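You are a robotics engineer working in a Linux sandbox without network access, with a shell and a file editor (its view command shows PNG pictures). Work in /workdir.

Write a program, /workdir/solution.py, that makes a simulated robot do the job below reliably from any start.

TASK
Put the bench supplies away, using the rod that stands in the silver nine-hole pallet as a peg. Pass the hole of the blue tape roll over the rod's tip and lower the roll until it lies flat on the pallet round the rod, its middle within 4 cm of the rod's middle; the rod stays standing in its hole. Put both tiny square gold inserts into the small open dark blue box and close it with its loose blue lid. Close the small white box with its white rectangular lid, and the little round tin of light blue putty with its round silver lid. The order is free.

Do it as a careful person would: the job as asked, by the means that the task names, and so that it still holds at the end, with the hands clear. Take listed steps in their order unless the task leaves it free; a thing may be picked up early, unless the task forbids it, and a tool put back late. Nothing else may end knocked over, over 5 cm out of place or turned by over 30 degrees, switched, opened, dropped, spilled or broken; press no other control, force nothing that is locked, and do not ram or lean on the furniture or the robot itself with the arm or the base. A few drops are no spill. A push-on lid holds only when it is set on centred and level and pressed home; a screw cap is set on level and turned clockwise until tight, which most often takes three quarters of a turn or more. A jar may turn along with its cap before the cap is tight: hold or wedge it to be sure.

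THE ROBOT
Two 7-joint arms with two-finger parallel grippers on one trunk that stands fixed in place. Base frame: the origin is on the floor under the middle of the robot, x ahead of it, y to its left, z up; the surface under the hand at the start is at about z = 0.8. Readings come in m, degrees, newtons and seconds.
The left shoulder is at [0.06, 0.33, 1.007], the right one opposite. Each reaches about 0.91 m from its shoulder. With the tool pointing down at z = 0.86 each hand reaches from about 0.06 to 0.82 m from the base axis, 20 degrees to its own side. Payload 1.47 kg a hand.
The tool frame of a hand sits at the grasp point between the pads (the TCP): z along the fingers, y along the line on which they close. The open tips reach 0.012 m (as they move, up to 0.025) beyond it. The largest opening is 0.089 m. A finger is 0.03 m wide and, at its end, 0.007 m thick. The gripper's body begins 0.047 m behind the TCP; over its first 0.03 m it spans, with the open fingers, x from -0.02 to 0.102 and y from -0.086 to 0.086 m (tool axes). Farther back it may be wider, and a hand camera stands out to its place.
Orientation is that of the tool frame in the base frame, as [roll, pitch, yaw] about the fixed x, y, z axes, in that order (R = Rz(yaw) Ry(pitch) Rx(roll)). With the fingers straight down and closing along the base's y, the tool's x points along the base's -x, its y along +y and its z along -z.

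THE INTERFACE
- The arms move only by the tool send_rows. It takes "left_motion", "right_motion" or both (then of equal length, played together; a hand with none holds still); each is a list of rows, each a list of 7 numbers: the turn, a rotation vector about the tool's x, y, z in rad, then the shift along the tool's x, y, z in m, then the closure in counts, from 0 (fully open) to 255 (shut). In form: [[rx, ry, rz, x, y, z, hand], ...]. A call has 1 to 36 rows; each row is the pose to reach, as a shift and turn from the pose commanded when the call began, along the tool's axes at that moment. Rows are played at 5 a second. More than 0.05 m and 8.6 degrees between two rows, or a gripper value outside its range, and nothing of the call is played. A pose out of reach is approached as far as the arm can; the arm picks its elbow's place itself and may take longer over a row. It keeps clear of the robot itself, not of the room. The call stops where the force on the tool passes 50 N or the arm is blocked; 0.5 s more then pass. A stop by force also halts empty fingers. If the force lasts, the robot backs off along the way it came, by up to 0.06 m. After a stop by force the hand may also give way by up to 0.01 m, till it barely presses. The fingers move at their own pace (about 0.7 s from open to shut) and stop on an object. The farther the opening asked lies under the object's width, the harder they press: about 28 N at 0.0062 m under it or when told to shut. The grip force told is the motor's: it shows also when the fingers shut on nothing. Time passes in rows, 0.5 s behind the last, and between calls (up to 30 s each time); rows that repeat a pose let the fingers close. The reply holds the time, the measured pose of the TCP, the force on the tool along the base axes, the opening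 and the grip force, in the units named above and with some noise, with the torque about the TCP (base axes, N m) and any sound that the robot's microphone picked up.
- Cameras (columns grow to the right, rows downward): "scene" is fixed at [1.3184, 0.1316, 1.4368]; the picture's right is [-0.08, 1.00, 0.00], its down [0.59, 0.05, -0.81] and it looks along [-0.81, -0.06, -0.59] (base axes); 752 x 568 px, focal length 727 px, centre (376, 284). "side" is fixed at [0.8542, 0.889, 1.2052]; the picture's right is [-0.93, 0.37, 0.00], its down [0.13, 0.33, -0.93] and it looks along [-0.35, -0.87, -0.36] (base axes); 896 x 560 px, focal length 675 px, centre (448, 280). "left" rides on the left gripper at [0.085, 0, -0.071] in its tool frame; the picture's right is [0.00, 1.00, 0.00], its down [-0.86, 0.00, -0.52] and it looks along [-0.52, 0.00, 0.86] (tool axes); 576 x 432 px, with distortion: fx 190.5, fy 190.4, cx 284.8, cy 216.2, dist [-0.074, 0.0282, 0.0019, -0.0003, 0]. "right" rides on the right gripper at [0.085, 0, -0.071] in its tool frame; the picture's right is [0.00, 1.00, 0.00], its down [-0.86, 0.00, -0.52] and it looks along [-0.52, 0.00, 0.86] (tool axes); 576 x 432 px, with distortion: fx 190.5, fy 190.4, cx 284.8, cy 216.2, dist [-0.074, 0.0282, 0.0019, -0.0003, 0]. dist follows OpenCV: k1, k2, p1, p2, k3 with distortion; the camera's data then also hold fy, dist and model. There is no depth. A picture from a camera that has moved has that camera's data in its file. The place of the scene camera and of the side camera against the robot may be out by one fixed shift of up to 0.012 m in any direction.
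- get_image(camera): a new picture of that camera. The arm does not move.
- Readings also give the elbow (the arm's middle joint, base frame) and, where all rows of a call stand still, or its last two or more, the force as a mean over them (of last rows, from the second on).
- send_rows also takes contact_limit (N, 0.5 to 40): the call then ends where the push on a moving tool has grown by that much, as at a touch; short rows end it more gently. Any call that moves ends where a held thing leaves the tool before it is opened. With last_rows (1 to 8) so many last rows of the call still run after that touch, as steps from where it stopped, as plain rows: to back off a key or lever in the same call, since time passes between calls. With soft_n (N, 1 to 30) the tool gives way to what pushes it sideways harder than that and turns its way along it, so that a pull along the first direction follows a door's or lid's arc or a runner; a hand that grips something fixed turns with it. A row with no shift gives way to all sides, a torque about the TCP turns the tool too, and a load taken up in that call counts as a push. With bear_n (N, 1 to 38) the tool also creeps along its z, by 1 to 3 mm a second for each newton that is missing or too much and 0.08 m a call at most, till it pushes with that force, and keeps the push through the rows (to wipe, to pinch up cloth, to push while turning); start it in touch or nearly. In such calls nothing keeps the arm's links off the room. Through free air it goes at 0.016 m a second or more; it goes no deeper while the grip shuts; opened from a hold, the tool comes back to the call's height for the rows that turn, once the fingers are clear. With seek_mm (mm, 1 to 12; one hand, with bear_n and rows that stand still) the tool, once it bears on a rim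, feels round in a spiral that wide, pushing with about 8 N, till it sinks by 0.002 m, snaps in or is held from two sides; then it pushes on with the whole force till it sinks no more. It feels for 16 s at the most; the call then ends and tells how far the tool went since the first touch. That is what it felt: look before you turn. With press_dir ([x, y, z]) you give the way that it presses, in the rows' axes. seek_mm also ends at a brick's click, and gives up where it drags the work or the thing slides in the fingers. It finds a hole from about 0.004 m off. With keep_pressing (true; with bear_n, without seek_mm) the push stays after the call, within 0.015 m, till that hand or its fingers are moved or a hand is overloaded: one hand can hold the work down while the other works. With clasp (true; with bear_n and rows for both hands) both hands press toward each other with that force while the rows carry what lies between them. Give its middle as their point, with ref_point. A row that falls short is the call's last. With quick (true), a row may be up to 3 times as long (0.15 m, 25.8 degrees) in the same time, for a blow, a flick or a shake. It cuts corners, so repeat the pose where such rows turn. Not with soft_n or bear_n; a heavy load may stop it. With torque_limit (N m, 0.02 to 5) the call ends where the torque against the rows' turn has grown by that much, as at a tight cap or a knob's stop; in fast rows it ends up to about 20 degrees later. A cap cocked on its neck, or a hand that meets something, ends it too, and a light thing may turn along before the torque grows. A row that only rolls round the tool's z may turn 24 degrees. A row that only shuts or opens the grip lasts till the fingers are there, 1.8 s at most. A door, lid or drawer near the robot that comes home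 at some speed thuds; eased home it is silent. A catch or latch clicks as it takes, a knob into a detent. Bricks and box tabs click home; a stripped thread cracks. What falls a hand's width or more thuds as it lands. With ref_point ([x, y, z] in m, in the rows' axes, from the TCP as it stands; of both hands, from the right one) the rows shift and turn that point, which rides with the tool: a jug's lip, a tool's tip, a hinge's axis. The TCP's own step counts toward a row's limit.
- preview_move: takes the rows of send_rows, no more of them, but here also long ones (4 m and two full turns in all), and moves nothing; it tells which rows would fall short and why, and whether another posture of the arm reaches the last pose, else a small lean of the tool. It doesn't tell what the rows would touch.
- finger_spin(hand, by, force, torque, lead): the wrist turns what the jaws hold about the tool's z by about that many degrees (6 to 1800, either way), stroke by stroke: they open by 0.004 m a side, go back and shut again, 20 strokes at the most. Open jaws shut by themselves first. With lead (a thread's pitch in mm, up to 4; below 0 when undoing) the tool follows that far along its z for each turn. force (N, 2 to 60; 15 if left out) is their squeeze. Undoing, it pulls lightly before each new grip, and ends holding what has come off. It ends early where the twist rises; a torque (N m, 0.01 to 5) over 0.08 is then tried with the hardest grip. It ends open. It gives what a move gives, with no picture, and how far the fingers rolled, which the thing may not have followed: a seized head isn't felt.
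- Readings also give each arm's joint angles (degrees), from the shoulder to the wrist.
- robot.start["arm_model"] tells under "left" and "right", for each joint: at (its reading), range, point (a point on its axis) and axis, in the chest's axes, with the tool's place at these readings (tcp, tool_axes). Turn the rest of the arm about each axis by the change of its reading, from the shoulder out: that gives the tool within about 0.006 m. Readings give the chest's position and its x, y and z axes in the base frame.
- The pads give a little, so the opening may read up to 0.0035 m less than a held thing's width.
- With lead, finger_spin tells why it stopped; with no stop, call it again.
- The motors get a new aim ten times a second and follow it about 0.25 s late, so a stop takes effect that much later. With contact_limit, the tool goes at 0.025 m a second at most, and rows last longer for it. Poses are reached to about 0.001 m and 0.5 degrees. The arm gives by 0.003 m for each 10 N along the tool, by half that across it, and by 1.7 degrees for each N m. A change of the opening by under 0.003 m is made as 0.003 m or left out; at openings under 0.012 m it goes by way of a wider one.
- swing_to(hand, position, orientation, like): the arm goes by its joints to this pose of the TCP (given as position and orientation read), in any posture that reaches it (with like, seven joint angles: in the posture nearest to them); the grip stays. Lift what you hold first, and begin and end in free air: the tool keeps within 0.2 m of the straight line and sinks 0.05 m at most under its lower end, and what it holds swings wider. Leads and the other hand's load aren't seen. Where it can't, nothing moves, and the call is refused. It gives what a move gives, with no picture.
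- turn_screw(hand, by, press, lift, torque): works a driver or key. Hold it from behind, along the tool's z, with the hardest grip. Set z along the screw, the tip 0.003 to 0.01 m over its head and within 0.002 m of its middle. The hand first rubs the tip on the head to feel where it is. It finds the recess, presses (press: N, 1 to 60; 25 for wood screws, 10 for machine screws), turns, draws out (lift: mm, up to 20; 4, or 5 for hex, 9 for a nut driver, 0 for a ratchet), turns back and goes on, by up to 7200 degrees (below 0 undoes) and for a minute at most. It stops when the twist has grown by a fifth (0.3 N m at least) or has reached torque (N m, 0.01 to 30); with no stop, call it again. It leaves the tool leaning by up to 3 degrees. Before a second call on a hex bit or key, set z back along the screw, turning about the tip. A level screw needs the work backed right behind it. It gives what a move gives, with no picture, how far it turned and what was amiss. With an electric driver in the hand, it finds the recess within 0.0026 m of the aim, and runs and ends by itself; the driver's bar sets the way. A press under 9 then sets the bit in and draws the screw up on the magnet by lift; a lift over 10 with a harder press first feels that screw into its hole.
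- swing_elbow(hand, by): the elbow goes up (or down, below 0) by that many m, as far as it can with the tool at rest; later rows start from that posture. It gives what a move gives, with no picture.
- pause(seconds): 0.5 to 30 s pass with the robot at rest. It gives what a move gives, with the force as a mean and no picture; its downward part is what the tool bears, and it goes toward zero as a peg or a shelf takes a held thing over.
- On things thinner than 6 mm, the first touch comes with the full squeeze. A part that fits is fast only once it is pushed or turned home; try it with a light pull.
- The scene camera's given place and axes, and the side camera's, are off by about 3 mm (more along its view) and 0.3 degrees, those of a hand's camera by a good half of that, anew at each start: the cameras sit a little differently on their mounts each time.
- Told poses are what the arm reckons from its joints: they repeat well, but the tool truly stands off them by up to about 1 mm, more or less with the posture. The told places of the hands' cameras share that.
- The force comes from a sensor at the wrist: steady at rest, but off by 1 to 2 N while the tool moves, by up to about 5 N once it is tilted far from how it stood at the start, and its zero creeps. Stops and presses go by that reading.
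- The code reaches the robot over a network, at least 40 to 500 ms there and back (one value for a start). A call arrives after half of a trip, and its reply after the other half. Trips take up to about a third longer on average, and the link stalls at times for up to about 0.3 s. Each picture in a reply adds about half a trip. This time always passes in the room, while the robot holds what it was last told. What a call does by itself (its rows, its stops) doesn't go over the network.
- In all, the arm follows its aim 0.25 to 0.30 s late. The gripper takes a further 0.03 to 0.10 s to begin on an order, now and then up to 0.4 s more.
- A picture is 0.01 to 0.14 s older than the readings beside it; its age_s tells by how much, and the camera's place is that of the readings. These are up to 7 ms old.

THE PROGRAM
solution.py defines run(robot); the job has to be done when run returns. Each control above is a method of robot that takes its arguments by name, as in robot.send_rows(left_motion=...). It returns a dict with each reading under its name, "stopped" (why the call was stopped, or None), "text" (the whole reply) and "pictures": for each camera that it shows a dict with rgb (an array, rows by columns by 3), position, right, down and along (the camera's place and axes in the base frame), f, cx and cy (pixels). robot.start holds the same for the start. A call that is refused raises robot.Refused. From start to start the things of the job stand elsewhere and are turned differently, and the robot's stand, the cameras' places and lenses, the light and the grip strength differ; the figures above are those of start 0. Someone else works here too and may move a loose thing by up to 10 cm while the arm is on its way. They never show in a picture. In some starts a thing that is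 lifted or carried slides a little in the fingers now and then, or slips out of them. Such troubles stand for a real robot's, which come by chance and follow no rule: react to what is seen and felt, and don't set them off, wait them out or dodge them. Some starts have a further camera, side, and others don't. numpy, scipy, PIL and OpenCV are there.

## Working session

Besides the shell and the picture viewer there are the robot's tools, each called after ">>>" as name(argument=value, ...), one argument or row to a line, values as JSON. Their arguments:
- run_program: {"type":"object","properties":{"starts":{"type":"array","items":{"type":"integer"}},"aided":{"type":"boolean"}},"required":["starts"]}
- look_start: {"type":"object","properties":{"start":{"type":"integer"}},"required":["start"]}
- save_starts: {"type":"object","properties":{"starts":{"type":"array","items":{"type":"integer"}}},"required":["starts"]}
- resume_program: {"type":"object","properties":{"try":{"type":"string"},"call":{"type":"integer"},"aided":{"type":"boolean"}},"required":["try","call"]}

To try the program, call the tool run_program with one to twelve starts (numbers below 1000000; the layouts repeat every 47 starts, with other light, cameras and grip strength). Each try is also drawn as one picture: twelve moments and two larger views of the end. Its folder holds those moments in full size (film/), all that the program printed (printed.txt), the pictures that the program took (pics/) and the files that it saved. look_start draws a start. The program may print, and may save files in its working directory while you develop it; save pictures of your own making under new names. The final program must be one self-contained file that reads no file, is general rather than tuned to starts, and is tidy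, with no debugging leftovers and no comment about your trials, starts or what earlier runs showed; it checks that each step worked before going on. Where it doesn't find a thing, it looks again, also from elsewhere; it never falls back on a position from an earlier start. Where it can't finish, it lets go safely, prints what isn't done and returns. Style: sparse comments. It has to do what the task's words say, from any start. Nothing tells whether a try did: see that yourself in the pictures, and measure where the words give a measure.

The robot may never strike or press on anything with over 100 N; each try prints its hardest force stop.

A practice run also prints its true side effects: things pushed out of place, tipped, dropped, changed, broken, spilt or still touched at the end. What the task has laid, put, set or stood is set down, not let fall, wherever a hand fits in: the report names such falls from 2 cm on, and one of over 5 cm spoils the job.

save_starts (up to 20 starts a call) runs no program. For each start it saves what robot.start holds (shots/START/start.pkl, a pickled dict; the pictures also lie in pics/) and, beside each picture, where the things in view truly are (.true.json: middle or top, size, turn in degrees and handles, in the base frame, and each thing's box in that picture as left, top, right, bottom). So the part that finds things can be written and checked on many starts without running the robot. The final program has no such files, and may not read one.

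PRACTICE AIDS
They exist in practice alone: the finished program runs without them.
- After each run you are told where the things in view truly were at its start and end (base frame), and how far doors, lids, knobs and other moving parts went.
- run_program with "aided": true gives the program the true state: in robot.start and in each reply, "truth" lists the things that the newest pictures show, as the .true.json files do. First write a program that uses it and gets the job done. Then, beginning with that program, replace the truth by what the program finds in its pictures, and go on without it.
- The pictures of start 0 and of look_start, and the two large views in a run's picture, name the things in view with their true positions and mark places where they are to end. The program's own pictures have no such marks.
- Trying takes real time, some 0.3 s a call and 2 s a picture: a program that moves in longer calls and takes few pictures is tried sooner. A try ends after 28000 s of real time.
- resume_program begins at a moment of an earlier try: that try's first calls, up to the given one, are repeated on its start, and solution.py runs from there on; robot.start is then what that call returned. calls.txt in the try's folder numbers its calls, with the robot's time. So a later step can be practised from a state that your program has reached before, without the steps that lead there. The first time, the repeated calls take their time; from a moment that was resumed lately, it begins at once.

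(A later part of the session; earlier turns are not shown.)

```bash
cd /workdir && cat src/vision.py
```

```text
"""Put the bench supplies away: tape roll on the rod, inserts in their box, three lids on."""
from contextlib import suppress
from copy import copy
from dataclasses import dataclass, replace
from functools import cached_property, lru_cache, partial
from itertools import product

import cv2
import numpy as np
from scipy import ndimage
from scipy.spatial.transform import Rotation

BENCH = 0.8
UP = np.array([0.0, 0.0, 1.0])


# ---------------------------------------------------------------- geometry

def rotation(vector):
    return Rotation.from_rotvec(vector).as_matrix()


def rotation_vector(R):
    return Rotation.from_matrix(R).as_rotvec()


def spin(degrees):
    c, s = np.cos(np.radians(degrees)), np.sin(np.radians(degrees))
    return np.array([[c, -s, 0], [s, c, 0], [0, 0, 1]])


def bearing(v):
    return np.degrees(np.arctan2(v[1], v[0]))


def nearest_angle(angle, to, period=360):
    return to + (angle - to + period / 2) % period - period / 2


def apart(a, b):
    return np.hypot(a[0] - b[0], a[1] - b[1])


def ramp(x, low, high):
    return np.clip((x - low) / (high - low), 0, 1)


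def rectangle(width, length):
    return np.array([[1, 1], [-1, 1], [-1, -1], [1, -1]]) * [width / 2, length / 2]


def circle(diameter, corners=48):
    a = np.arange(corners) * 2 * np.pi / corners
    return np.c_[np.cos(a), np.sin(a)] * diameter / 2


def raised(polygon, z):
    return np.c_[polygon, np.full(len(polygon), z)]


# ---------------------------------------------------------------- the things

@dataclass(frozen=True, eq=False)
class Kind:
    size: tuple
    tint: str
    period: int = 0     # the turn after which it looks the same; 0 if round
    wall: float = 0     # of a thing that is open at the top
    solid: bool = True  # whether its whole silhouette shows in its tint
    loops: tuple = ()   # further edges as (polygon, depth under the top), the tint to their left
    sure: tuple = (0.6, 0.5)  # the least share of edges and of tint that a sighting needs

    @property
    def footprint(self):
        return rectangle(*self.size[:2]) if self.period else circle(self.size[0])


HOLES = np.array(list(product((-0.042, 0, 0.042), repeat=2)))
CORNERS = circle(0.03, 16) @ spin(11.25)[:2, :2]
PLATE = [CORNERS + 0.0553 * np.sign(CORNERS), *(circle(0.017, 8)[::-1] + hole for hole in HOLES)]

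PALLET = Kind((0.14, 0.14, 0.065), "white", 90, solid=False, sure=(0.42, 0.72),
              loops=tuple((polygon, 0) for polygon in PLATE))
ROD = Kind((0.01, 0.01, 0.08), "white")
TAPE = Kind((0.112, 0.112, 0.025), "azure", wall=0.019, loops=((circle(0.082)[::-1], 0),))
BLUE_BOX = Kind((0.031, 0.047, 0.047), "navy", 180, 0.002,
                loops=((rectangle(0.027, 0.043)[::-1], 0),))
WHITE_BOX = Kind((0.031, 0.053, 0.044), "white", 180, 0.002,
                 loops=((rectangle(0.027, 0.049)[::-1], 0),))
TIN = Kind((0.038, 0.038, 0.011), "cyan", solid=False, loops=((circle(0.0385), 0),))
BLUE_LID = Kind((0.035, 0.051, 0.012), "navy", 180)
WHITE_LID = Kind((0.035, 0.057, 0.012), "white", 180)
TIN_LID = Kind((0.046, 0.046, 0.0064), "white", solid=False, sure=(0.56, 0.1),
               loops=((circle(0.0456), 0.002), (circle(0.032, 32), 0)))
INSERT = Kind((0.0127, 0.0127, 0.0048), "gold", 90, solid=False, sure=(0.82, 0),
              loops=((rectangle(0.0124, 0.0124), 0),))

KINDS = {"pallet": PALLET, "tape roll": TAPE, "white box": WHITE_BOX, "blue box": BLUE_BOX,
         "putty tin": TIN, "white lid": WHITE_LID, "blue lid": BLUE_LID, "tin lid": TIN_LID,
         "first insert": INSERT, "second insert": INSERT}


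@dataclass(frozen=True, eq=False)
class Thing:
    kind: Kind
    middle: np.ndarray
    axes: np.ndarray
    match: float = 0.0

    @classmethod
    def resting(cls, kind, xy, yaw=0.0, on=BENCH):
        return cls(kind, np.array([xy[0], xy[1], on + kind.size[2] / 2]), spin(yaw))

    @property
    def yaw(self):
        return bearing(self.axes[:, 0])

    @property
    def tilt(self):
        return round(np.degrees(np.arccos(np.clip(self.axes[2, 2], -1, 1))))

    @cached_property
    def corners(self):
        outline, half = self.kind.footprint, self.kind.size[2] / 2
        return np.r_[raised(outline, half), raised(outline, -half)] @ self.axes.T + self.middle

    @property
    def top(self):
        return self.corners[:, 2].max()

    @property
    def bottom(self):
        return self.corners[:, 2].min()

    @property
    def flat_on_bench(self):
        return self.tilt == 0 and abs(self.bottom - BENCH) < 0.002

    def aside(self, points):
        """Level distance of points from the thing, below zero over or under it."""
        size = self.kind.size
        offset = abs((points - self.middle) @ spin(self.yaw)[:, :2])
        if self.kind.period:
            x, y = offset[..., 0] - size[0] / 2, offset[..., 1] - size[1] / 2
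            distance = np.where((x > 0) & (y > 0), np.hypot(x, y), np.maximum(x, y))
        else:
            distance = np.hypot(offset[..., 0], offset[..., 1]) - size[0] / 2
        return np.maximum(distance, -distance - self.kind.wall) if self.kind.wall else distance

    def edges(self, eye, spacing=0.002):
        """Points and directions of the edges that show from the eye."""
        half = self.kind.size[2] / 2
        eye = (eye - self.middle) @ self.axes
        loops = [raised(polygon, half - depth) for polygon, depth in self.kind.loops]
        lines = [np.stack([loop, np.roll(loop, -1, 0)], 1) for loop in loops]
        if self.tilt > 60:
            lines = []
        if self.kind.solid or not lines:
            a = self.kind.footprint
            b = np.roll(a, -1, 0)
            side = (((b - a)[:, ::-1] * [1, -1] * (eye[:2] - a)).sum(1) > 0).astype(int)
            for p, q, sense in ((raised(a, half), raised(b, half), int(eye[2] > half) - side),
                                (raised(a, -half), raised(b, -half), side - int(eye[2] < -half)),
                                (raised(a, half), raised(a, -half), side - np.roll(side, 1))):
                lines += [np.stack([p, q], 1)[sense > 0], np.stack([q, p], 1)[sense < 0]]
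        start, end = np.concatenate(lines).transpose(1, 0, 2)
        length = np.linalg.norm(end - start, axis=1)
        count = np.maximum(np.round(length / spacing).astype(int) - 1, 1)
        line = np.repeat(np.arange(len(count)), count)
        share = (np.arange(len(line)) - (np.cumsum(count) - count)[line] + 1) / (count[line] + 1)
        points = start[line] + (end - start)[line] * share[:, None]
        directions = ((end - start) / length[:, None])[line]
        return points @ self.axes.T + self.middle, directions @ self.axes.T


# ---------------------------------------------------------------- the gripper's shape

def finger_reach(gap):
    """How far the tips stand beyond the TCP; they swing on 55 mm links."""
    return np.sqrt(0.055 ** 2 - (gap / 2 - 0.009) ** 2) - 0.03


def gripper_blocks(gap):
    """Lowest and highest corner of each block in the tool frame: fingers, palm, the rest."""
    tip, pad = finger_reach(gap), gap / 2
    finger = np.array([[[-0.016, pad, tip - 0.042], [0.016, pad + 0.007, tip]],
                       [[-0.009, pad, tip - 0.042], [0.009, pad + 0.013, tip - 0.008]],
                       [[-0.016, pad, tip - 0.06], [0.016, pad + 0.02, tip - 0.034]],
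                       [[-0.012, pad, tip - 0.075], [0.012, pad + 0.042, tip - 0.048]]])
    body = np.array([[[-0.022, -0.055, -0.077], [0.022, 0.055, -0.047]],
                     [[-0.042, -0.055, -0.15], [0.042, 0.055, -0.077]],
                     [[0.04, -0.017, -0.11], [0.103, 0.017, -0.06]],
                     [[-0.065, -0.018, -0.125], [-0.03, 0.018, -0.078]],
                     [[-0.125, -0.055, -0.3], [0.05, 0.055, -0.195]]])
    return np.r_[finger, finger * [1, -1, 1], body]


@lru_cache(maxsize=None)
def gripper_points(gap, spacing=0.011):
    """Points on the faces of the gripper that can come lowest."""
    points = []
    for low, high in gripper_blocks(gap):
        step = spacing / 5 if high[2] == finger_reach(gap) else spacing
        counts = np.ceil(abs(high - low) / step).astype(int) + 1
        grid = np.array(list(product(*map(np.linspace, low, high, counts))))
        points.append(grid[(grid[:, 0] == low[0]) | (grid[:, 2] == high[2])])
    return np.concatenate(points)


def clearance(points, things):
    return min((np.maximum(thing.aside(points), points[:, 2] - thing.top).min()
                for thing in things), default=1.0)


def lift_needed(points, things, margin, floor=BENCH, over=None):
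    """How far the points must rise to stay over the floor and a margin away from the things."""
    level = np.full(points.shape[:-1], floor)
    for thing in things:
        near = thing.aside(points) < margin
        level[near] = np.maximum(level[near], thing.top + (over or margin))
    return (level - points[..., 2]).max(-1)


# ---------------------------------------------------------------- seeing

CELL = 0.003
_M = []  # DEV
EDGE_COLOURS = {"white": (0.33, 0.33, 0.33), "navy": (-0.8, -0.8, 1.6), "azure": (-1.2, 0, 1.2),
                "cyan": (0, 0.5, 0.5), "gold": (1.3, 0.7, -1.5)}


class View:
    """A picture in units of the bench's grey, with the camera that took it."""

    def __init__(self, picture, mount=None):
        self.picture = picture
        self.on_hand = mount is not None
        self.mount = mount if self.on_hand else np.zeros(6)
        self.told_axes = np.array([picture["right"], picture["down"], picture["along"]]).T
        rgb = np.asarray(picture["rgb"], np.float32)
        rows = len(rgb)
        part = rgb[:rows // 2] if self.on_hand else rgb[rows // 3:]
        part = part[::4, ::4].reshape(-1, 3)
        level = part.mean(1)
        grey = part[(np.ptp(part, axis=1) < 0.35 * level) & (level > 15) & (level < 140)]
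        grey = np.median(grey, axis=0) if len(grey) > 50 else np.full(3, 70, np.float32)
        self.image = np.minimum(rgb / grey, 255 / grey.max())
        self.clear = np.zeros(rgb.shape[:2], np.float32)
        self.clear[3:-3, 3:-3] = 1
        self.cache = {}

    @property
    def eye(self):
        return self.picture["position"] + self.told_axes @ self.mount[:3]

    @property
    def axes(self):
        return self.told_axes @ rotation(self.mount[3:])

    def project(self, points):
        p = self.picture
        c = (points - self.eye) @ self.axes
        depth = np.maximum(c[..., 2], 0.3 * np.hypot(c[..., 0], c[..., 1]) + 1e-6)
        x, y = c[..., 0] / depth, c[..., 1] / depth
        k1, k2, p1, p2, k3 = p.get("dist", np.zeros(5))
        r2 = x * x + y * y
        s = 1 + r2 * (k1 + r2 * (k2 + r2 * k3))
        u = x * s + 2 * p1 * x * y + p2 * (r2 + 2 * x * x)
        v = y * s + 2 * p2 * x * y + p1 * (r2 + 2 * y * y)
        return np.stack([p["f"] * u + p["cx"], p.get("fy", p["f"]) * v + p["cy"]], -1) - 0.5

    def hide(self, points):
        hull = cv2.convexHull(np.round(self.project(points)).astype(np.int32))
        cv2.fillConvexPoly(self.clear, hull, 0)

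    def hide_thing(self, thing, down_to=np.inf):
        corners = thing.middle + 1.08 * (thing.corners - thing.middle)
        if thing.kind is not TAPE:
            self.hide(np.r_[corners, np.minimum(corners, [np.inf, np.inf, down_to])])
            return
        inner = (thing.corners - thing.middle) @ thing.axes * [0.62, 0.62, 1]
        rims = np.r_[corners, inner @ thing.axes.T + thing.middle].reshape(4, -1, 3)
        for k in range(rims.shape[1]):
            self.hide(np.r_[rims[:, k - 1], rims[:, k]])

    def without(self, things, over=BENCH):
        """The same view, less the things that stand higher than a level."""
        view = copy(self)
        view.clear = self.clear.copy()
        for thing in things:
            if thing.top > over + 0.003:
                view.hide_thing(thing, BENCH)
        return view

    def shows(self, points):
        return sample(self.clear, self.project(points))

    def channel(self, tint):
        if ("channel", tint) not in self.cache:
            self.cache["channel", tint] = self.image @ np.float32(EDGE_COLOURS[tint])
        return self.cache["channel", tint]

    def slopes(self, tint):
        if ("slopes", tint) not in self.cache:
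            down, right = np.gradient(blur(self.channel(tint), 0.8))
            norm = np.sqrt(down ** 2 + right ** 2 + 0.12 ** 2)
            self.cache["slopes", tint] = np.dstack([right / norm, down / norm])
        return self.cache["slopes", tint]

    def tinted(self, tint):
        """How well each pixel has this colour, from 0 to 1."""
        if ("tinted", tint) not in self.cache:
            r, g, b = cv2.split(blur(self.image, 0.7))
            most = np.maximum(np.maximum(r, g), b) + 0.15
            red, blue = (r - g) / most, (b - g) / most
            self.cache["tinted", tint] = {
                "white": lambda: ramp(np.minimum(r, b), 1.2, 2.2) * ramp(abs(red - blue), 0.3, 0.2),
                "navy": lambda: ramp(blue, 0.3, 0.45),
                "azure": lambda: ramp(blue, 0.15, 0.25) * ramp(blue, 0.52, 0.44) * ramp(b, 1, 1.5),
                "cyan": lambda: ramp(-red, 0.17, 0.25) * ramp(g, 1.2, 1.8),
                "gold": lambda: ramp(-blue, 0.12, 0.28) * ramp(-blue - 1.4 * red, 0, 0.08),
            }[tint]()
        return self.cache["tinted", tint]

    def hole_share(self, pallet):
        """The share of the holes that are hidden, or darker than the plate round them."""
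        rings = HOLES[:, None] + np.r_[circle(0.009, 8), circle(0.028, 8)]
        points = raised(rings.reshape(-1, 2), PALLET.size[2] / 2) @ pallet.axes.T + pallet.middle
        light = sample(self.channel("white"), self.project(points)).reshape(-1, 2, 8)
        darker = light[:, 0].mean(1) < 0.85 * np.percentile(light[:, 1], 30, axis=1)
        return np.mean(darker | (self.shows(points).reshape(-1, 16).min(1) < 1))

    def tint_share(self, thing):
        kind = thing.kind
        if kind is PALLET:
            return self.hole_share(thing)
        ring = kind.footprint * (1 - kind.wall / kind.size[0] * 0.8 if kind.wall else 0.7)
        ring = raised(np.r_[ring, (ring + np.roll(ring, 1, 0)) / 2], kind.size[2] / 2)
        points = ring @ thing.axes.T + thing.middle
        return np.average(sample(self.tinted(kind.tint), self.project(points)),
                          weights=self.shows(points) + 1e-6)

    def outline(self, thing, spacing=0.002):
        """The thing's edge points, their pixels, and the normals that lead out of its tint."""
        points, directions = thing.edges(self.eye, spacing)
        pixels, ahead = self.project(np.stack([points, points + 1e-4 * directions]))
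        along = ahead - pixels
        along /= np.linalg.norm(along, axis=1, keepdims=True) + 1e-12
        return points, pixels, along[:, ::-1] * [-1, 1]


def blur(image, sigma):
    return cv2.GaussianBlur(image, (0, 0), sigma)


def disc(diameter):
    return cv2.getStructuringElement(cv2.MORPH_ELLIPSE, (int(diameter / CELL) | 1,) * 2)


def sample(image, pixels):
    grid = pixels.astype(np.float32).reshape(-1, pixels.shape[-2], 2)
    values = cv2.remap(image, grid, None, cv2.INTER_LINEAR)
    return values.reshape(pixels.shape[:-1] + image.shape[2:])


def measure_edges(view, thing, span):
    """Offsets in pixels from the thing's outline to the picture's edges, and their Jacobian.

    Columns: shift and turn of the thing, swelling of its edges, shift and turn of the camera."""
    points, pixels, normals = view.outline(thing)
    shown = sample(view.clear, pixels) > 0.99
    if shown.sum() < 4:
        return np.zeros(0), np.zeros(0), np.zeros((0, 13))
    points, pixels, normals = points[shown], pixels[shown], normals[shown]
    steps = np.arange(-span - 1.5, span + 1.6, 0.25)
    line = pixels[:, None] + steps[:, None] * normals[:, None]
    beside = (normals[:, ::-1] * [-1, 1])[:, None]
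    profile = np.mean([sample(view.channel(thing.kind.tint), line + k * beside)
                       for k in (-0.8, 0, 0.8)], axis=0)
    drop = -4 * ndimage.gaussian_filter1d(profile, 2.2, axis=1, order=1, mode="nearest")
    peak = (drop > np.roll(drop, 1, 1)) & (drop >= np.roll(drop, -1, 1)) & (abs(steps) <= span)
    merit = peak * np.minimum(drop, 0.3 + 0.3 * drop) / (1 + (steps / span) ** 2)
    index, best = np.arange(len(drop)), np.clip(merit.argmax(1), 1, len(steps) - 2)
    before, at, after = (drop[index, best + k] for k in (-1, 0, 1))
    offset = steps[best] + 0.125 * (after - before) / np.maximum(2 * at - before - after, 1e-6)
    strength = ramp(at, 0.04, 0.16) * peak[index, best]
    moved = view.project(points + 1e-5 * np.eye(3)[:, None])
    pull = ((moved - pixels) * normals).sum(-1).T / 1e-5
    jacobian = np.c_[pull, np.cross(points - thing.middle, pull), np.ones(len(pull)),
                     -pull @ view.axes, -np.cross(points - view.eye, pull) @ view.axes]
    return np.where(strength > 0, offset, 0), strength, jacobian


ON_BENCH = (0.02, 0.02, 0.0003, 1e-5, 1e-5, 0.5)


def refine(thing, views, give=ON_BENCH, frame=np.eye(3), spans=(6, 4, 3, 2, 2)):
    """Fit the pose to the edges; give is the expected error in each shift and turn of frame."""
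    if not thing.kind.period:
        give = (*give[:5], 1e-5)
    both = np.kron(np.eye(2), frame)
    prior = np.eye(7) / 0.3 ** 2
    prior[:6, :6] = both @ np.diag(np.power(give, -2.0)) @ both.T
    state, fitted = np.zeros(7), thing
    for span in spans:
        offset, strength, jacobian = map(np.concatenate, zip(
            *(measure_edges(view, fitted, span) for view in views)))
        if len(offset) < 8:
            return replace(thing, match=0.0)
        jacobian, step = jacobian[:, :7], np.zeros(7)
        offset = offset - state[6]
        for scale in (0.7, 0.4, 0.25, 0.2):
            weight = strength / (1 + ((offset - jacobian @ step) / (scale * span)) ** 2) / 0.5 ** 2
            step = np.linalg.solve(jacobian.T * weight @ jacobian + prior,
                                   jacobian.T @ (weight * offset) - prior @ state)
        state += step
        match = np.mean(strength * ramp(abs(offset - jacobian @ step), 1.6, 0.8))
        fitted = Thing(thing.kind, thing.middle + state[:3],
                       rotation(state[3:6]) @ thing.axes, match)
    return fitted


def refit_held(load, view, axes):
    """A gripped thing can slide along the pads and turn between them."""
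    sag = 0.05 if load.kind is TAPE else 1e-5
    firm = refine(load, [view], (0.002, 0.002, 0.0003 + sag / 20, sag, 0.003, 1e-5), axes)
    stayed = np.linalg.norm(firm.middle - load.middle) < 0.0015 + sag / 10
    if stayed and firm.match > 0.9:
        return firm
    fits = [(firm.match + (0.08 if stayed else -0.03), firm)]
    for drop, turn in product((0, 0.004, 0.008, -0.004), (0, 0.2, -0.2, 0.4, -0.4)):
        guess = Thing(load.kind, load.middle - drop * UP, rotation(turn * axes[:, 1]) @ load.axes)
        fit = refine(guess, [view], (0.004, 0.002, 0.003, sag, 0.1, 1e-5), axes)
        fits.append((fit.match - 8 * abs(drop) - 0.25 * abs(fit.axes[2] - load.axes[2]).sum(), fit))
    best = max(fits, key=lambda pair: pair[0])[1]
    if best is not firm or best.match < 0.5: note("   refit", firm.match, stayed, "->", best.match, (best.middle - load.middle) @ axes, np.degrees(rotation_vector(best.axes @ load.axes.T) @ axes))  # DEV
    return best if best.match > 0.42 else replace(load, match=0.0)


def colour_patches(kind, views, plane):
    """How well the views agree on a patch of the kind's colour and size, all over the plane."""
    width = np.mean(kind.size[:2]) / CELL
    total, weight = 0, 0.5
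    for view in views:
        pixels = view.project(plane)
        shown = sample(view.clear, pixels) * (1 if view.on_hand else 0.5)
        patch = sample(view.tinted(kind.tint), pixels)
        if kind.wall:
            patch = cv2.morphologyEx(patch * (shown > 0), cv2.MORPH_CLOSE, disc(kind.size[0]))
        total, weight = total + shown * patch, weight + shown
    return blur(total / weight, 0.3 * width) - blur(total / weight, 0.7 * width)


def hole_patterns(views, plane):
    """How well the views show the pallet's nine dark holes, all over the plane."""
    total = 0
    for view in views:
        pixels = view.project(plane)
        light = np.log(sample(view.channel("white"), pixels) + 0.3)
        dips = cv2.morphologyEx(light, cv2.MORPH_BLACKHAT, disc(0.027))
        dark = np.clip(8 * (blur(dips, 1.6) - blur(dips, 3.5)), -1, 1) * sample(view.clear, pixels)
        best = 0
        for turn in range(0, 90, 6):
            holes = np.round(HOLES @ spin(turn)[:2, :2] / CELL).astype(int)
            best = np.maximum(best, sum(np.roll(dark, hole, (0, 1)) for hole in holes) / len(holes))
        total = total + blur(best ** 4, 1)
    return np.sqrt(total)


def likely_spots(guess, views, radius, count):
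    kind, centre = guess.kind, guess.middle
    extent = radius + 0.02 + kind.size[1]
    x, y = np.meshgrid(*(centre[:2, None] + np.arange(-extent, extent, CELL)))
    height = guess.top if kind is PALLET else centre[2] + 0.3 * kind.size[2]
    plane = np.dstack([x, y, np.full_like(x, height)])
    merit = hole_patterns(views, plane) if kind is PALLET else colour_patches(kind, views, plane)
    peak = merit == ndimage.maximum_filter(merit, int(0.3 * sum(kind.size[:2]) / CELL) + 3)
    peak &= (merit > 0.015) & (np.hypot(x - centre[0], y - centre[1]) < radius)
    _M[:] = np.sort(merit[peak])[::-1][:count]  # DEV
    return raised(plane[peak][np.argsort(-merit[peak])[:count], :2], centre[2])


def best_overlay(guess, views):
    """Slide and turn the guess to where its outline lies best on the edges of all views."""
    kind, cell = guess.kind, 0.002
    side = np.arange(-9, 10) * cell
    shifts = raised(np.array(list(product(side, side))), 0)
    period = 360 if guess.tilt else kind.period or 1
    turns = np.arange(0, period, np.clip(0.3 / kind.size[1], 8 if guess.tilt else 3, 10))
    poses = [replace(guess, axes=spin(turn) @ guess.axes) for turn in turns]
    total, weight = np.zeros((len(poses), len(side), len(side))), 0.3
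    for view in views:
        shown = view.shows(guess.corners).mean() * (1 if view.on_hand else 0.5)
        if shown < 0.3:
            continue
        slide = view.project(guess.middle + shifts) - view.project(guess.middle)
        field, scores = view.slopes(kind.tint) * view.clear[..., None], []
        for pose in poses:
            _, pixels, normals = view.outline(pose, max(0.003, kind.size[1] / 12))
            slopes = sample(field, pixels + slide[:, None])
            scores.append(slopes.reshape(len(slide), -1) @ -normals.ravel() / len(normals))
        scores = np.reshape(scores, total.shape)
        slack = 3 if view.on_hand else 13
        total += shown * (0.8 * ndimage.maximum_filter(scores, (1, slack, slack)) + 0.2 * scores)
        weight += shown
    turn, shift = divmod(total.argmax(), len(shifts))
    return replace(poses[turn], middle=guess.middle + shifts[shift], match=total.max() / weight)


def search(guess, views, radius, count=6):
    """Candidates around the guess that lie as high and as level as it does, the best first."""
    found = [best_overlay(replace(guess, middle=spot), views)
             for spot in likely_spots(guess, views, radius, count)]
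    return sorted(found, key=lambda thing: -thing.match)


def confirm(guess, views, share=0.3):
    """The guess fitted in the nearest view that plainly shows that share of it, or None."""
    for view in sorted(views, key=lambda view: np.linalg.norm(view.eye - guess.middle)):
        if view.on_hand and apart(view.eye, guess.middle) < 0.33:
            fitted = refine(guess, [view])
            shown = sample(view.clear, view.outline(fitted)[1])
            edges, tint = guess.kind.sure
            if (shown.sum() > share * min(len(shown), 130)
                    and fitted.match > edges and view.tint_share(fitted) >= tint):
                return replace(fitted, middle=np.r_[fitted.middle[:2], guess.middle[2]])
    return None


def fit_all_round(guess, views):
    """The guess fitted in all the views at once; its match is low unless they show it plainly."""
    fitted = refine(guess, views, (0.02, 0.02, 1e-5, 1e-5, 1e-5, 0.5) if guess.flat_on_bench
                    else (0.01, 0.01, 0.004, 0.1, 0.1, 0.3))
    shown = np.array([sample(view.clear, view.outline(fitted)[1]).mean() for view in views])
    tint = shown @ [view.tint_share(fitted) for view in views] / (shown.sum() + 1e-6)
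    plain = ramp(shown.sum(), 0.2, 1.2) * (tint >= 0.6 * guess.kind.sure[1])
    return replace(fitted, match=fitted.match * plain)


def fallen_fits(kind, views, place, others):
    """Merit and pose of each way in which a thing may have come to rest around the place."""
    flat, axes = Thing.resting(kind, place), np.eye(3)[:1 + kind.period // 180]
    ways = [(0, flat, 0.25, 3), (-0.25, Thing.resting(kind, place, on=BENCH + 0.022), 0.2, 2)]
    for tilt, axis in product((18, 32, 46, 59, 74, 90), axes):
        turned = replace(flat, axes=rotation(np.radians(tilt) * axis))
        leaning = replace(turned, middle=turned.middle + (BENCH - turned.bottom) * UP)
        ways.append((-0.25, leaning, 0.2, 2))
    for other, turn in product(others, (0 * UP, *0.35 * axes)):
        if apart(other.middle, place) < 0.25 and other.kind.size[0] > 0.02:
            perched = replace(Thing.resting(kind, other.middle, on=other.top), axes=rotation(turn))
            ways.append((-0.1, perched, 0.75 * other.kind.size[1], 1))
    views = [view.without([other for other in others if other.kind is kind]) for view in views]
    for bonus, way, radius, count in ways:
        shown = [view.without(others, way.top - kind.size[2]) for view in views]
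        for guess in search(way, shown, radius, count):
            fitted = fit_all_round(guess, shown)
            if fitted.match > max(kind.sure[0], 0.45 - bonus):
                yield fitted.match + bonus, fitted


def gold_inside(box, view):
    """The share of the box's floor that shows gold."""
    half = np.array(box.kind.size) / 2 - 0.004
    floor = np.array(list(product(*np.linspace(-half[:2], half[:2], 20).T, [0.002 - half[2]])))
    pixels = view.project(floor @ box.axes.T + box.middle)
    red, _, blue = sample(blur(view.image, 1.2), pixels).T
    return np.mean(red > 0.9 * blue + 0.02)


MOUNT_GIVE = np.array([0.002] * 3 + [0.004] * 3)


def calibrate(mount, things, views):
    """Correct a hand camera's mount, in place, so that its views agree on where things lie."""
    things = list(things)
    give = np.r_[MOUNT_GIVE, np.tile([0.02, 0.02, 0.5, 0.3], len(things))]
    swell = np.zeros(len(things))
    for span in (5, 4, 3, 2, 2):
        offsets, weights, rows = [], [], []
        for (k, thing), view in product(enumerate(things), views):
            offset, strength, jacobian = measure_edges(view, thing, span)
            if len(offset) and strength.mean() > 0.6:
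                row = np.zeros((len(offset), len(give)))
                row[:, :6] = jacobian[:, 7:]
                row[:, 6 + 4 * k:10 + 4 * k] = jacobian[:, [0, 1, 5, 6]]
                rows.append(row)
                offsets.append(offset - swell[k])
                weights.append(strength * min(1, 30 / len(offset)))
        if not rows:
            break
        offset, strength, jacobian = map(np.concatenate, (offsets, weights, rows))
        step, known = np.zeros(len(give)), np.r_[mount, np.zeros(len(give) - 6)]
        for scale in (0.7, 0.4, 0.25, 0.2):
            weight = strength / (1 + ((offset - jacobian @ step) / (scale * span)) ** 2) / 0.5 ** 2
            step = np.linalg.solve(jacobian.T * weight @ jacobian + np.diag(give ** -2.0),
                                   jacobian.T @ (weight * offset) - known / give ** 2)
        mount += step[:6]
        for k, (x, y, turn, more) in enumerate(step[6:].reshape(-1, 4)):
            swell[k] += more
            things[k] = replace(things[k], middle=things[k].middle + [x, y, 0],
                                axes=rotation(turn * UP) @ things[k].axes)


def rod_in(pallet, hole):
    return Thing.resting(ROD, pallet.middle + pallet.axes[:, :2] @ hole, on=pallet.top)


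def rod_contrast(rod, views):
    """How clearly the views show two upright edges where the rod would stand."""
    line = rod.middle + np.outer(np.linspace(-0.03, 0.035, 30), UP)
    total, weight = 0, 1
    for view in views:
        across = np.cross(rod.middle - view.eye, UP)
        across /= np.linalg.norm(across)
        band = line + np.linspace(-0.009, 0.009, 19)[:, None, None] * across
        profile = np.log(sample(view.channel("white"), view.project(band)) + 0.3)
        steps = abs(ndimage.uniform_filter1d(profile[2:] - profile[:-2], 7, axis=1))
        both = np.minimum(steps[:7].max(0), steps[-7:].max(0))
        shown = view.shows(line) * min(np.linalg.norm(np.ptp(view.project(line), axis=0)), 40)
        total, weight = total + shown @ np.minimum(both, 0.5), weight + shown.sum()
    return total / weight / 0.5


def rod_seat(pallet, views):
    """The pallet's turn and the hole that the rod stands in, if the views show that plainly."""
    contrasts = [rod_contrast(rod_in(pallet, hole), views) for hole in HOLES]
    second, first = sorted(contrasts)[-2:]
    note("   contrast", first, second)  # DEV
    return (pallet.yaw, HOLES[np.argmax(contrasts)]) if first > max(0.33, 1.6 * second) else None
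```

```bash
cd /workdir && cat src/arms.py src/dev.py
```

```text
# ---------------------------------------------------------------- the arms

UPRIGHT = [0, -20, 0, 108, 0, 92, 0]  # joint angles with the elbow over the shoulder
CAMERA = np.array([0.085, 0.0, -0.071])
GAPS = (0, 0.008, 0.0141, 0.0189, 0.0368, 0.0541, 0.072, 0.0888)
CLOSURES = (255, 230, 215, 200, 150, 100, 50, 0)


class Trouble(Exception):
    """A step went wrong and has to be begun again."""


def tool_axes(heading, lean, roll=180.0):
    return Rotation.from_euler("xyz", [roll, -lean, heading], degrees=True).as_matrix()


@dataclass(frozen=True, eq=False)
class Pose:
    """The camera's side of the hand points along heading, and the fingers lean that way."""
    position: np.ndarray
    heading: float
    lean: float
    roll: float = 180.0

    @classmethod
    def bringing(cls, offset, point, heading, lean):
        """The pose that brings a point of the tool frame to a point of the room."""
        return cls(point - tool_axes(heading, lean) @ offset, heading, lean)

    @cached_property
    def axes(self):
        return tool_axes(self.heading, self.lean, self.roll)

    @property
    def wrist(self):
        return self.position - 0.247 * self.axes[:, 2]

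    @property
    def numbers(self):
        return np.r_[self.position, self.heading, self.lean]

    def shifted(self, by):
        return Pose(self.position + by, self.heading, self.lean)

    def lifted(self, by):
        return self.shifted(by * UP)

    def to_room(self, points):
        return points @ self.axes.T + self.position

    def carry(self, held):
        return replace(held, middle=self.to_room(held.middle), axes=self.axes @ held.axes)

    def take(self, thing):
        return replace(thing, middle=(thing.middle - self.position) @ self.axes,
                       axes=self.axes.T @ thing.axes)

    def steps_to(self, other, step):
        change = other.numbers - self.numbers
        count = int(max(np.linalg.norm(change[:3]) / step, np.linalg.norm(change[3:]) / 7.8)) + 1
        rows = np.linspace(self.numbers, other.numbers, count + 1)[1:]
        return [Pose(row[:3], *row[3:]) for row in rows]

    def near(self, other, distance, angle):
        change = other.numbers - self.numbers
        return np.linalg.norm(change[:3]) < distance and np.linalg.norm(change[3:]) < angle


class Arm:
    def __init__(self, robot, readings, name):
        self.robot, self.readings, self.name = robot, readings, name
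        self.side = 1 if name == "left" else -1
        self.shoulder = readings["chest position"] + np.array([0.06, 0.33 * self.side, 0])
        self.rest = Pose(np.array([0.42, 0.33 * self.side, 1.14]), 0, 0)
        self.rightmost = 0  # the azimuth up to which the room is known to be free
        self.least_radius = 0.36 if name == "right" else 0.24
        self.unreached = []
        self.mount = np.zeros(6)
        self.opening = GAPS[-1]
        self.held = None

    def read(self, key):
        return self.readings[f"{self.name}_{key}"]

    @property
    def pose(self):
        position = np.array(self.read("position"))
        roll, pitch, yaw = self.read("orientation")
        forearm = bearing(position - self.read("elbow"))
        unwound = forearm + self.side * self.read("joint angles")[6]
        return Pose(position, nearest_angle(yaw, unwound), -pitch, roll)

    @property
    def gripping(self):
        return self.opening == 0 and self.read("finger_gap") > 0.003

    @property
    def turned_in(self):
        """Degrees by which the shoulder is turned toward the robot's middle."""
        return nearest_angle(-self.side * self.read("joint angles")[0], 20, 180)

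    def azimuth(self, point):
        return bearing(point - self.shoulder)

    def radius(self, pose):
        return apart(pose.wrist, self.shoulder)

    def cramp(self, pose):
        """How much too far the arm is folded, so that its elbow backs out of the free room."""
        return max(self.least_radius - self.radius(pose), 0)

    def stretch(self, pose):
        """Distance from the shoulder to the end of the forearm."""
        along, span = pose.axes[:, 2], pose.wrist - self.shoulder
        return np.hypot(span @ along, np.linalg.norm(np.cross(span, along)) - 0.076)

    def overhang(self, pose):
        """Degrees by which the forearm, which bows out to the right, leaves the free room."""
        elbow = (pose.position - 0.6 * pose.axes[:, 2] - self.shoulder) @ spin(self.rightmost)
        swung = -140 * elbow[1] * ramp(pose.lean, 24, 42)
        return max(self.rightmost + 4 - self.azimuth(pose.wrist), swung, 0)

    def strain(self, pose, limit=0.638):
        """A cost that grows toward the limits of the arm."""
        stretch, twist = self.stretch(pose), pose.heading - self.azimuth(pose.position)
        sway = np.sin(np.radians(pose.lean)) * np.sin(np.radians(twist))
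        radius = self.radius(pose)
        if not 0.19 < stretch < limit or radius < 0.22 or abs(twist) > 125:
            return np.inf
        return (3 * ramp(stretch, 0.59, 0.64) ** 2 + 2 * ramp(radius, 0.34, 0.22) ** 2
                + (twist / 110) ** 2 + (sway / 0.4) ** 2 + (self.overhang(pose) / 3) ** 2
                + (self.cramp(pose) * ramp(self.azimuth(pose.wrist), -25, 25) / 0.03) ** 2
                + 5 * sum(pose.near(goal, 0.12, 15) for goal in self.unreached))

    def rows(self, poses):
        here, closure = self.pose, np.interp(self.opening, GAPS, CLOSURES)
        return [np.r_[rotation_vector(here.axes.T @ pose.axes),
                      (pose.position - here.position) @ here.axes, closure].tolist()
                for pose in poses]

    def call(self, control, **arguments):
        reply = control(**arguments)
        self.readings.update(reply)
        if "left the tool" in str(reply["stopped"]):
            self.readings.update(self.robot.pause(seconds=1))
        if self.held and not self.gripping:
            raise Trouble("it slipped from the fingers")
        return reply

    def send(self, poses, **guard):
        return self.call(self.robot.send_rows, **{f"{self.name}_motion": self.rows(poses)}, **guard)

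    def follow(self, poses, step=0.04):
        """Go through free air, in short stages where folding up may swing the elbow out."""
        way = [pose for a, b in zip([self.pose, *poses], poses) for pose in a.steps_to(b, step)]
        folds = self.radius(way[-1]) < min(self.least_radius + 0.03, self.radius(self.pose) - 0.02)
        stage = 2 if folds and self.turned_in > 20 else 20
        for k in range(0, len(way), stage):
            if k:
                self.keep_elbow_in()
            if not self.glide(way[k:k + stage], 0.04):
                break
        else:
            if self.pose.near(way[-1], 0.003, 2) or self.glide(way[-1:], 0.015):
                return
        self.unreached.append(way[-1])
        raise Trouble(f"the {self.name} arm did not get there")

    def glide(self, way, slack):
        reply = self.send(self.pose.steps_to(way[0], 0.048) + way[1:])
        if "leant on" in reply["text"] and self.overhang(self.pose):
            self.rightmost += 5
            return False
        if "leant on" in reply["text"] and self.radius(self.pose) < 0.42:
            self.least_radius = max(self.least_radius, self.radius(self.pose) + 0.04)
        return not reply["stopped"] and self.pose.near(way[-1], slack, 6)

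    def move(self, pose, step=0.04):
        self.follow([pose], step)

    def feel(self, pose, step=0.005, force=3.0):
        """Go toward the pose until something is touched; tells whether it was."""
        way = self.pose.steps_to(pose, step)
        return any(self.send(way[k:k + 36], contact_limit=force)["stopped"]
                   for k in range(0, len(way), 36))

    def press(self, force, slide=0 * UP, **more):
        """Bear straight down, then slide along; tells whether something snapped home."""
        here = self.pose
        reply = self.send([here] * 5 + here.steps_to(here.shifted(slide), 0.003),
                          bear_n=force, press_dir=(-UP @ here.axes).tolist(), **more)
        push = max(self.read("wrist_force")[2], 0)
        eased = self.send([self.pose.lifted(0.0003 * push)])
        return "snap" in f"{reply.get('heard')} {eased.get('heard')}"

    def grip(self, opening):
        self.opening, self.held = opening, None
        self.send([self.pose] * 2)

    def keep_elbow_in(self):
        elbow, joints = self.read("elbow") - self.shoulder, np.array(self.read("joint angles"))
        folded = self.radius(self.pose) < self.least_radius + 0.06 and self.turned_in > 20
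        with suppress(self.robot.Refused):
            if folded and self.side * elbow[1] > 0.035 and self.pose.position[2] > BENCH + 0.12:
                note("elbow in", elbow, joints)  # DEV
                joints[:3] += 0.6 * self.side * self.turned_in * np.array([1, 0, -1])
                self.swing(self.read("position"), self.read("orientation"), joints.tolist())
            elif self.side * (elbow @ spin(self.azimuth(self.pose.position)))[1] > 0.07:
                note("elbow", elbow)  # DEV
                self.call(self.robot.swing_elbow, hand=self.name, by=0.1)

    def swing(self, position, orientation, like):
        if self.call(self.robot.swing_to, hand=self.name, position=position,
                     orientation=orientation, like=like)["stopped"]:
            raise Trouble(f"the {self.name} arm was stopped")

    def swing_to_rest(self):
        """The hand is turned only inside the shoulder, where its camera has room to swing."""
        outboard = self.side * (self.pose.position - self.rest.position)[1]
        if outboard > 0 and abs(self.pose.heading) > 90:
            self.move(self.pose.shifted([0.05, -self.side * (outboard + 0.04), 0]))
        self.swing(self.rest.position.tolist(), [180, 0, 0], UPRIGHT)

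    def picture(self):
        self.call(self.robot.pause, seconds=0.5)
        return View(self.robot.get_image(camera=self.name)["pictures"][self.name], self.mount)

    def look(self):
        """A view without the hand and its load; the load's seat in the hand is measured anew."""
        view, pose = self.picture(), self.pose
        if self.held:
            self.held = pose.take(refit_held(pose.carry(self.held), view, pose.axes))
            view.hide_thing(pose.carry(self.held))
        for block in gripper_blocks(self.read("finger_gap"))[:9]:
            view.hide(pose.to_room(np.array(list(product(*block.T)))))
        return view

    def body(self, spacing=0.011):
        """Points of the hand and its load in the tool frame."""
        points = gripper_points(round(max(self.read("finger_gap"), self.opening), 3), spacing)
        return np.r_[points, self.held.corners] if self.held else points


# ---- development only
import pickle, time, traceback
_LOG, _PICS, _STATE = [], [], {"t": 0, "n": 0, "truth": {}, "last": {}, "elbow": 0}
_ALL = []
_NAMES = {'masking tape': 'tape roll', 'aluminium rod pallet': 'pallet', 'insert box': 'blue box', 'label box': 'white box', 'putty tin': 'putty tin', 'putty tin lid': 'tin lid', 'insert box lid': 'blue lid', 'label box lid': 'white lid', 'carbide rod blank': 'rod', 'square carbide insert': 'insert'}
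def _fmt(x):
    if isinstance(x, (float, np.floating)): return ('%.4f' % x).replace('0.', '.', 1) if abs(x) < 1 else '%.3f' % x if abs(x) < 1.5 else '%.1f' % x
    if isinstance(x, (np.ndarray, list, tuple)): return '[' + ' '.join(map(_fmt, x)) + ']'
    return str(x)
def note(*a): _LOG.append('%3d %5.1f ' % (_STATE["n"], _STATE["t"]) + ' '.join(map(_fmt, a)))
def _true(name, near):
    c = _STATE["truth"].get('insert' if 'insert' in name else name)
    return min(c, key=lambda t: apart(t['centre'], near)) if c else None
def note_things(job, tag):
    out = []
    for n, t in [*job.things.items(), *(('rod', r) for r in job.rods[:1])]:
        u = _true(n, t.middle)
        out.append('%s %.2f' % (n, t.match) + (' %.0fmm' % (1000 * apart(u['centre'], t.middle)) if u else _fmt(t.middle[:2])))
    note(tag, '; '.join(out), 'MISSING' if len(job.things) < len(KINDS) else '')
def note_place(job, arm, target):
    load = arm.pose.carry(arm.held); name = next(n for n, k in KINDS.items() if k is load.kind)
    box = job.things[target]; a, b = _true(name, load.middle), _true(target, box.middle)
    if a and b:
        R = spin(arm.pose.heading)
        note('   err load', (load.middle - a['centre']) @ R, 'box', (box.middle - b['centre']) @ R, 'tilt', a['tilt'], float(np.degrees(np.arccos(min(1, load.axes[2, 2])))))
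class _Robot:
    def __init__(s, robot):
        s.r, s.start, s.Refused = robot, robot.start, robot.Refused
        s.take(robot.start)
    def take(s, rep):
        _STATE["t"] = rep.get('time_s', _STATE["t"])
        _STATE["last"].update({k: v for k, v in rep.items() if k not in ('pictures', 'text')})
        fresh = {}
        for t in rep.get('truth') or []:
            if t['name'] in _NAMES: fresh.setdefault(_NAMES[t['name']], []).append(t)
        if 'insert' in fresh: fresh['insert'] += _STATE["truth"].get('insert', [])[:40]
        _STATE["truth"].update(fresh)
        if 'right_elbow' in rep: _ALL.append((_STATE['n'], {k: v for k, v in rep.items() if k.startswith(('left_', 'right_'))}))
        if 'right_elbow' in rep: _STATE["elbow"] = min(_STATE["elbow"], rep['right_elbow'][1])
    def __getattr__(s, name):
        def call(**kw):
            rep = getattr(s.r, name)(**kw)
            _STATE["n"] += 1
            s.take(rep)
            if name == 'get_image': _PICS.append((_STATE["n"], kw['camera'], dict(_STATE["last"])))
            odd = {k: v for k, v in rep.items() if k not in s.start and not any(w in k for w in ('mean force', 'joints allow', 'taken', 'truth', 'stopped in row', 'heard', 'so far'))}
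            if rep.get('heard', 'snap') != 'snap': odd['heard'] = rep['heard']
            if odd or (rep.get('stopped') and 'as much as was asked' not in rep['stopped']): note('  >>', name, {k: v for k, v in kw.items() if k in ('bear_n', 'seek_mm')}, (rep.get('stopped') or '').split(';')[0][-40:], str(odd).replace('tool went since the first touch', 'went')[:200])
            return rep
        return call
_run, _print = run, print
def print(*a):
    note('PRINT', *a); _print(*a)
def run(robot):
    t0 = time.process_time()
    try:
        _run(_Robot(robot))
    except Exception:
        print(traceback.format_exc()[-700:])
    note('end cpu', time.process_time() - t0, 'elbow', _STATE["elbow"])
    open('notes.txt', 'w').write('\n'.join(_LOG) + '\n')
    pickle.dump(_ALL, open('all.pkl', 'wb'))
    pickle.dump(_PICS, open('looks.pkl', 'wb'))
```

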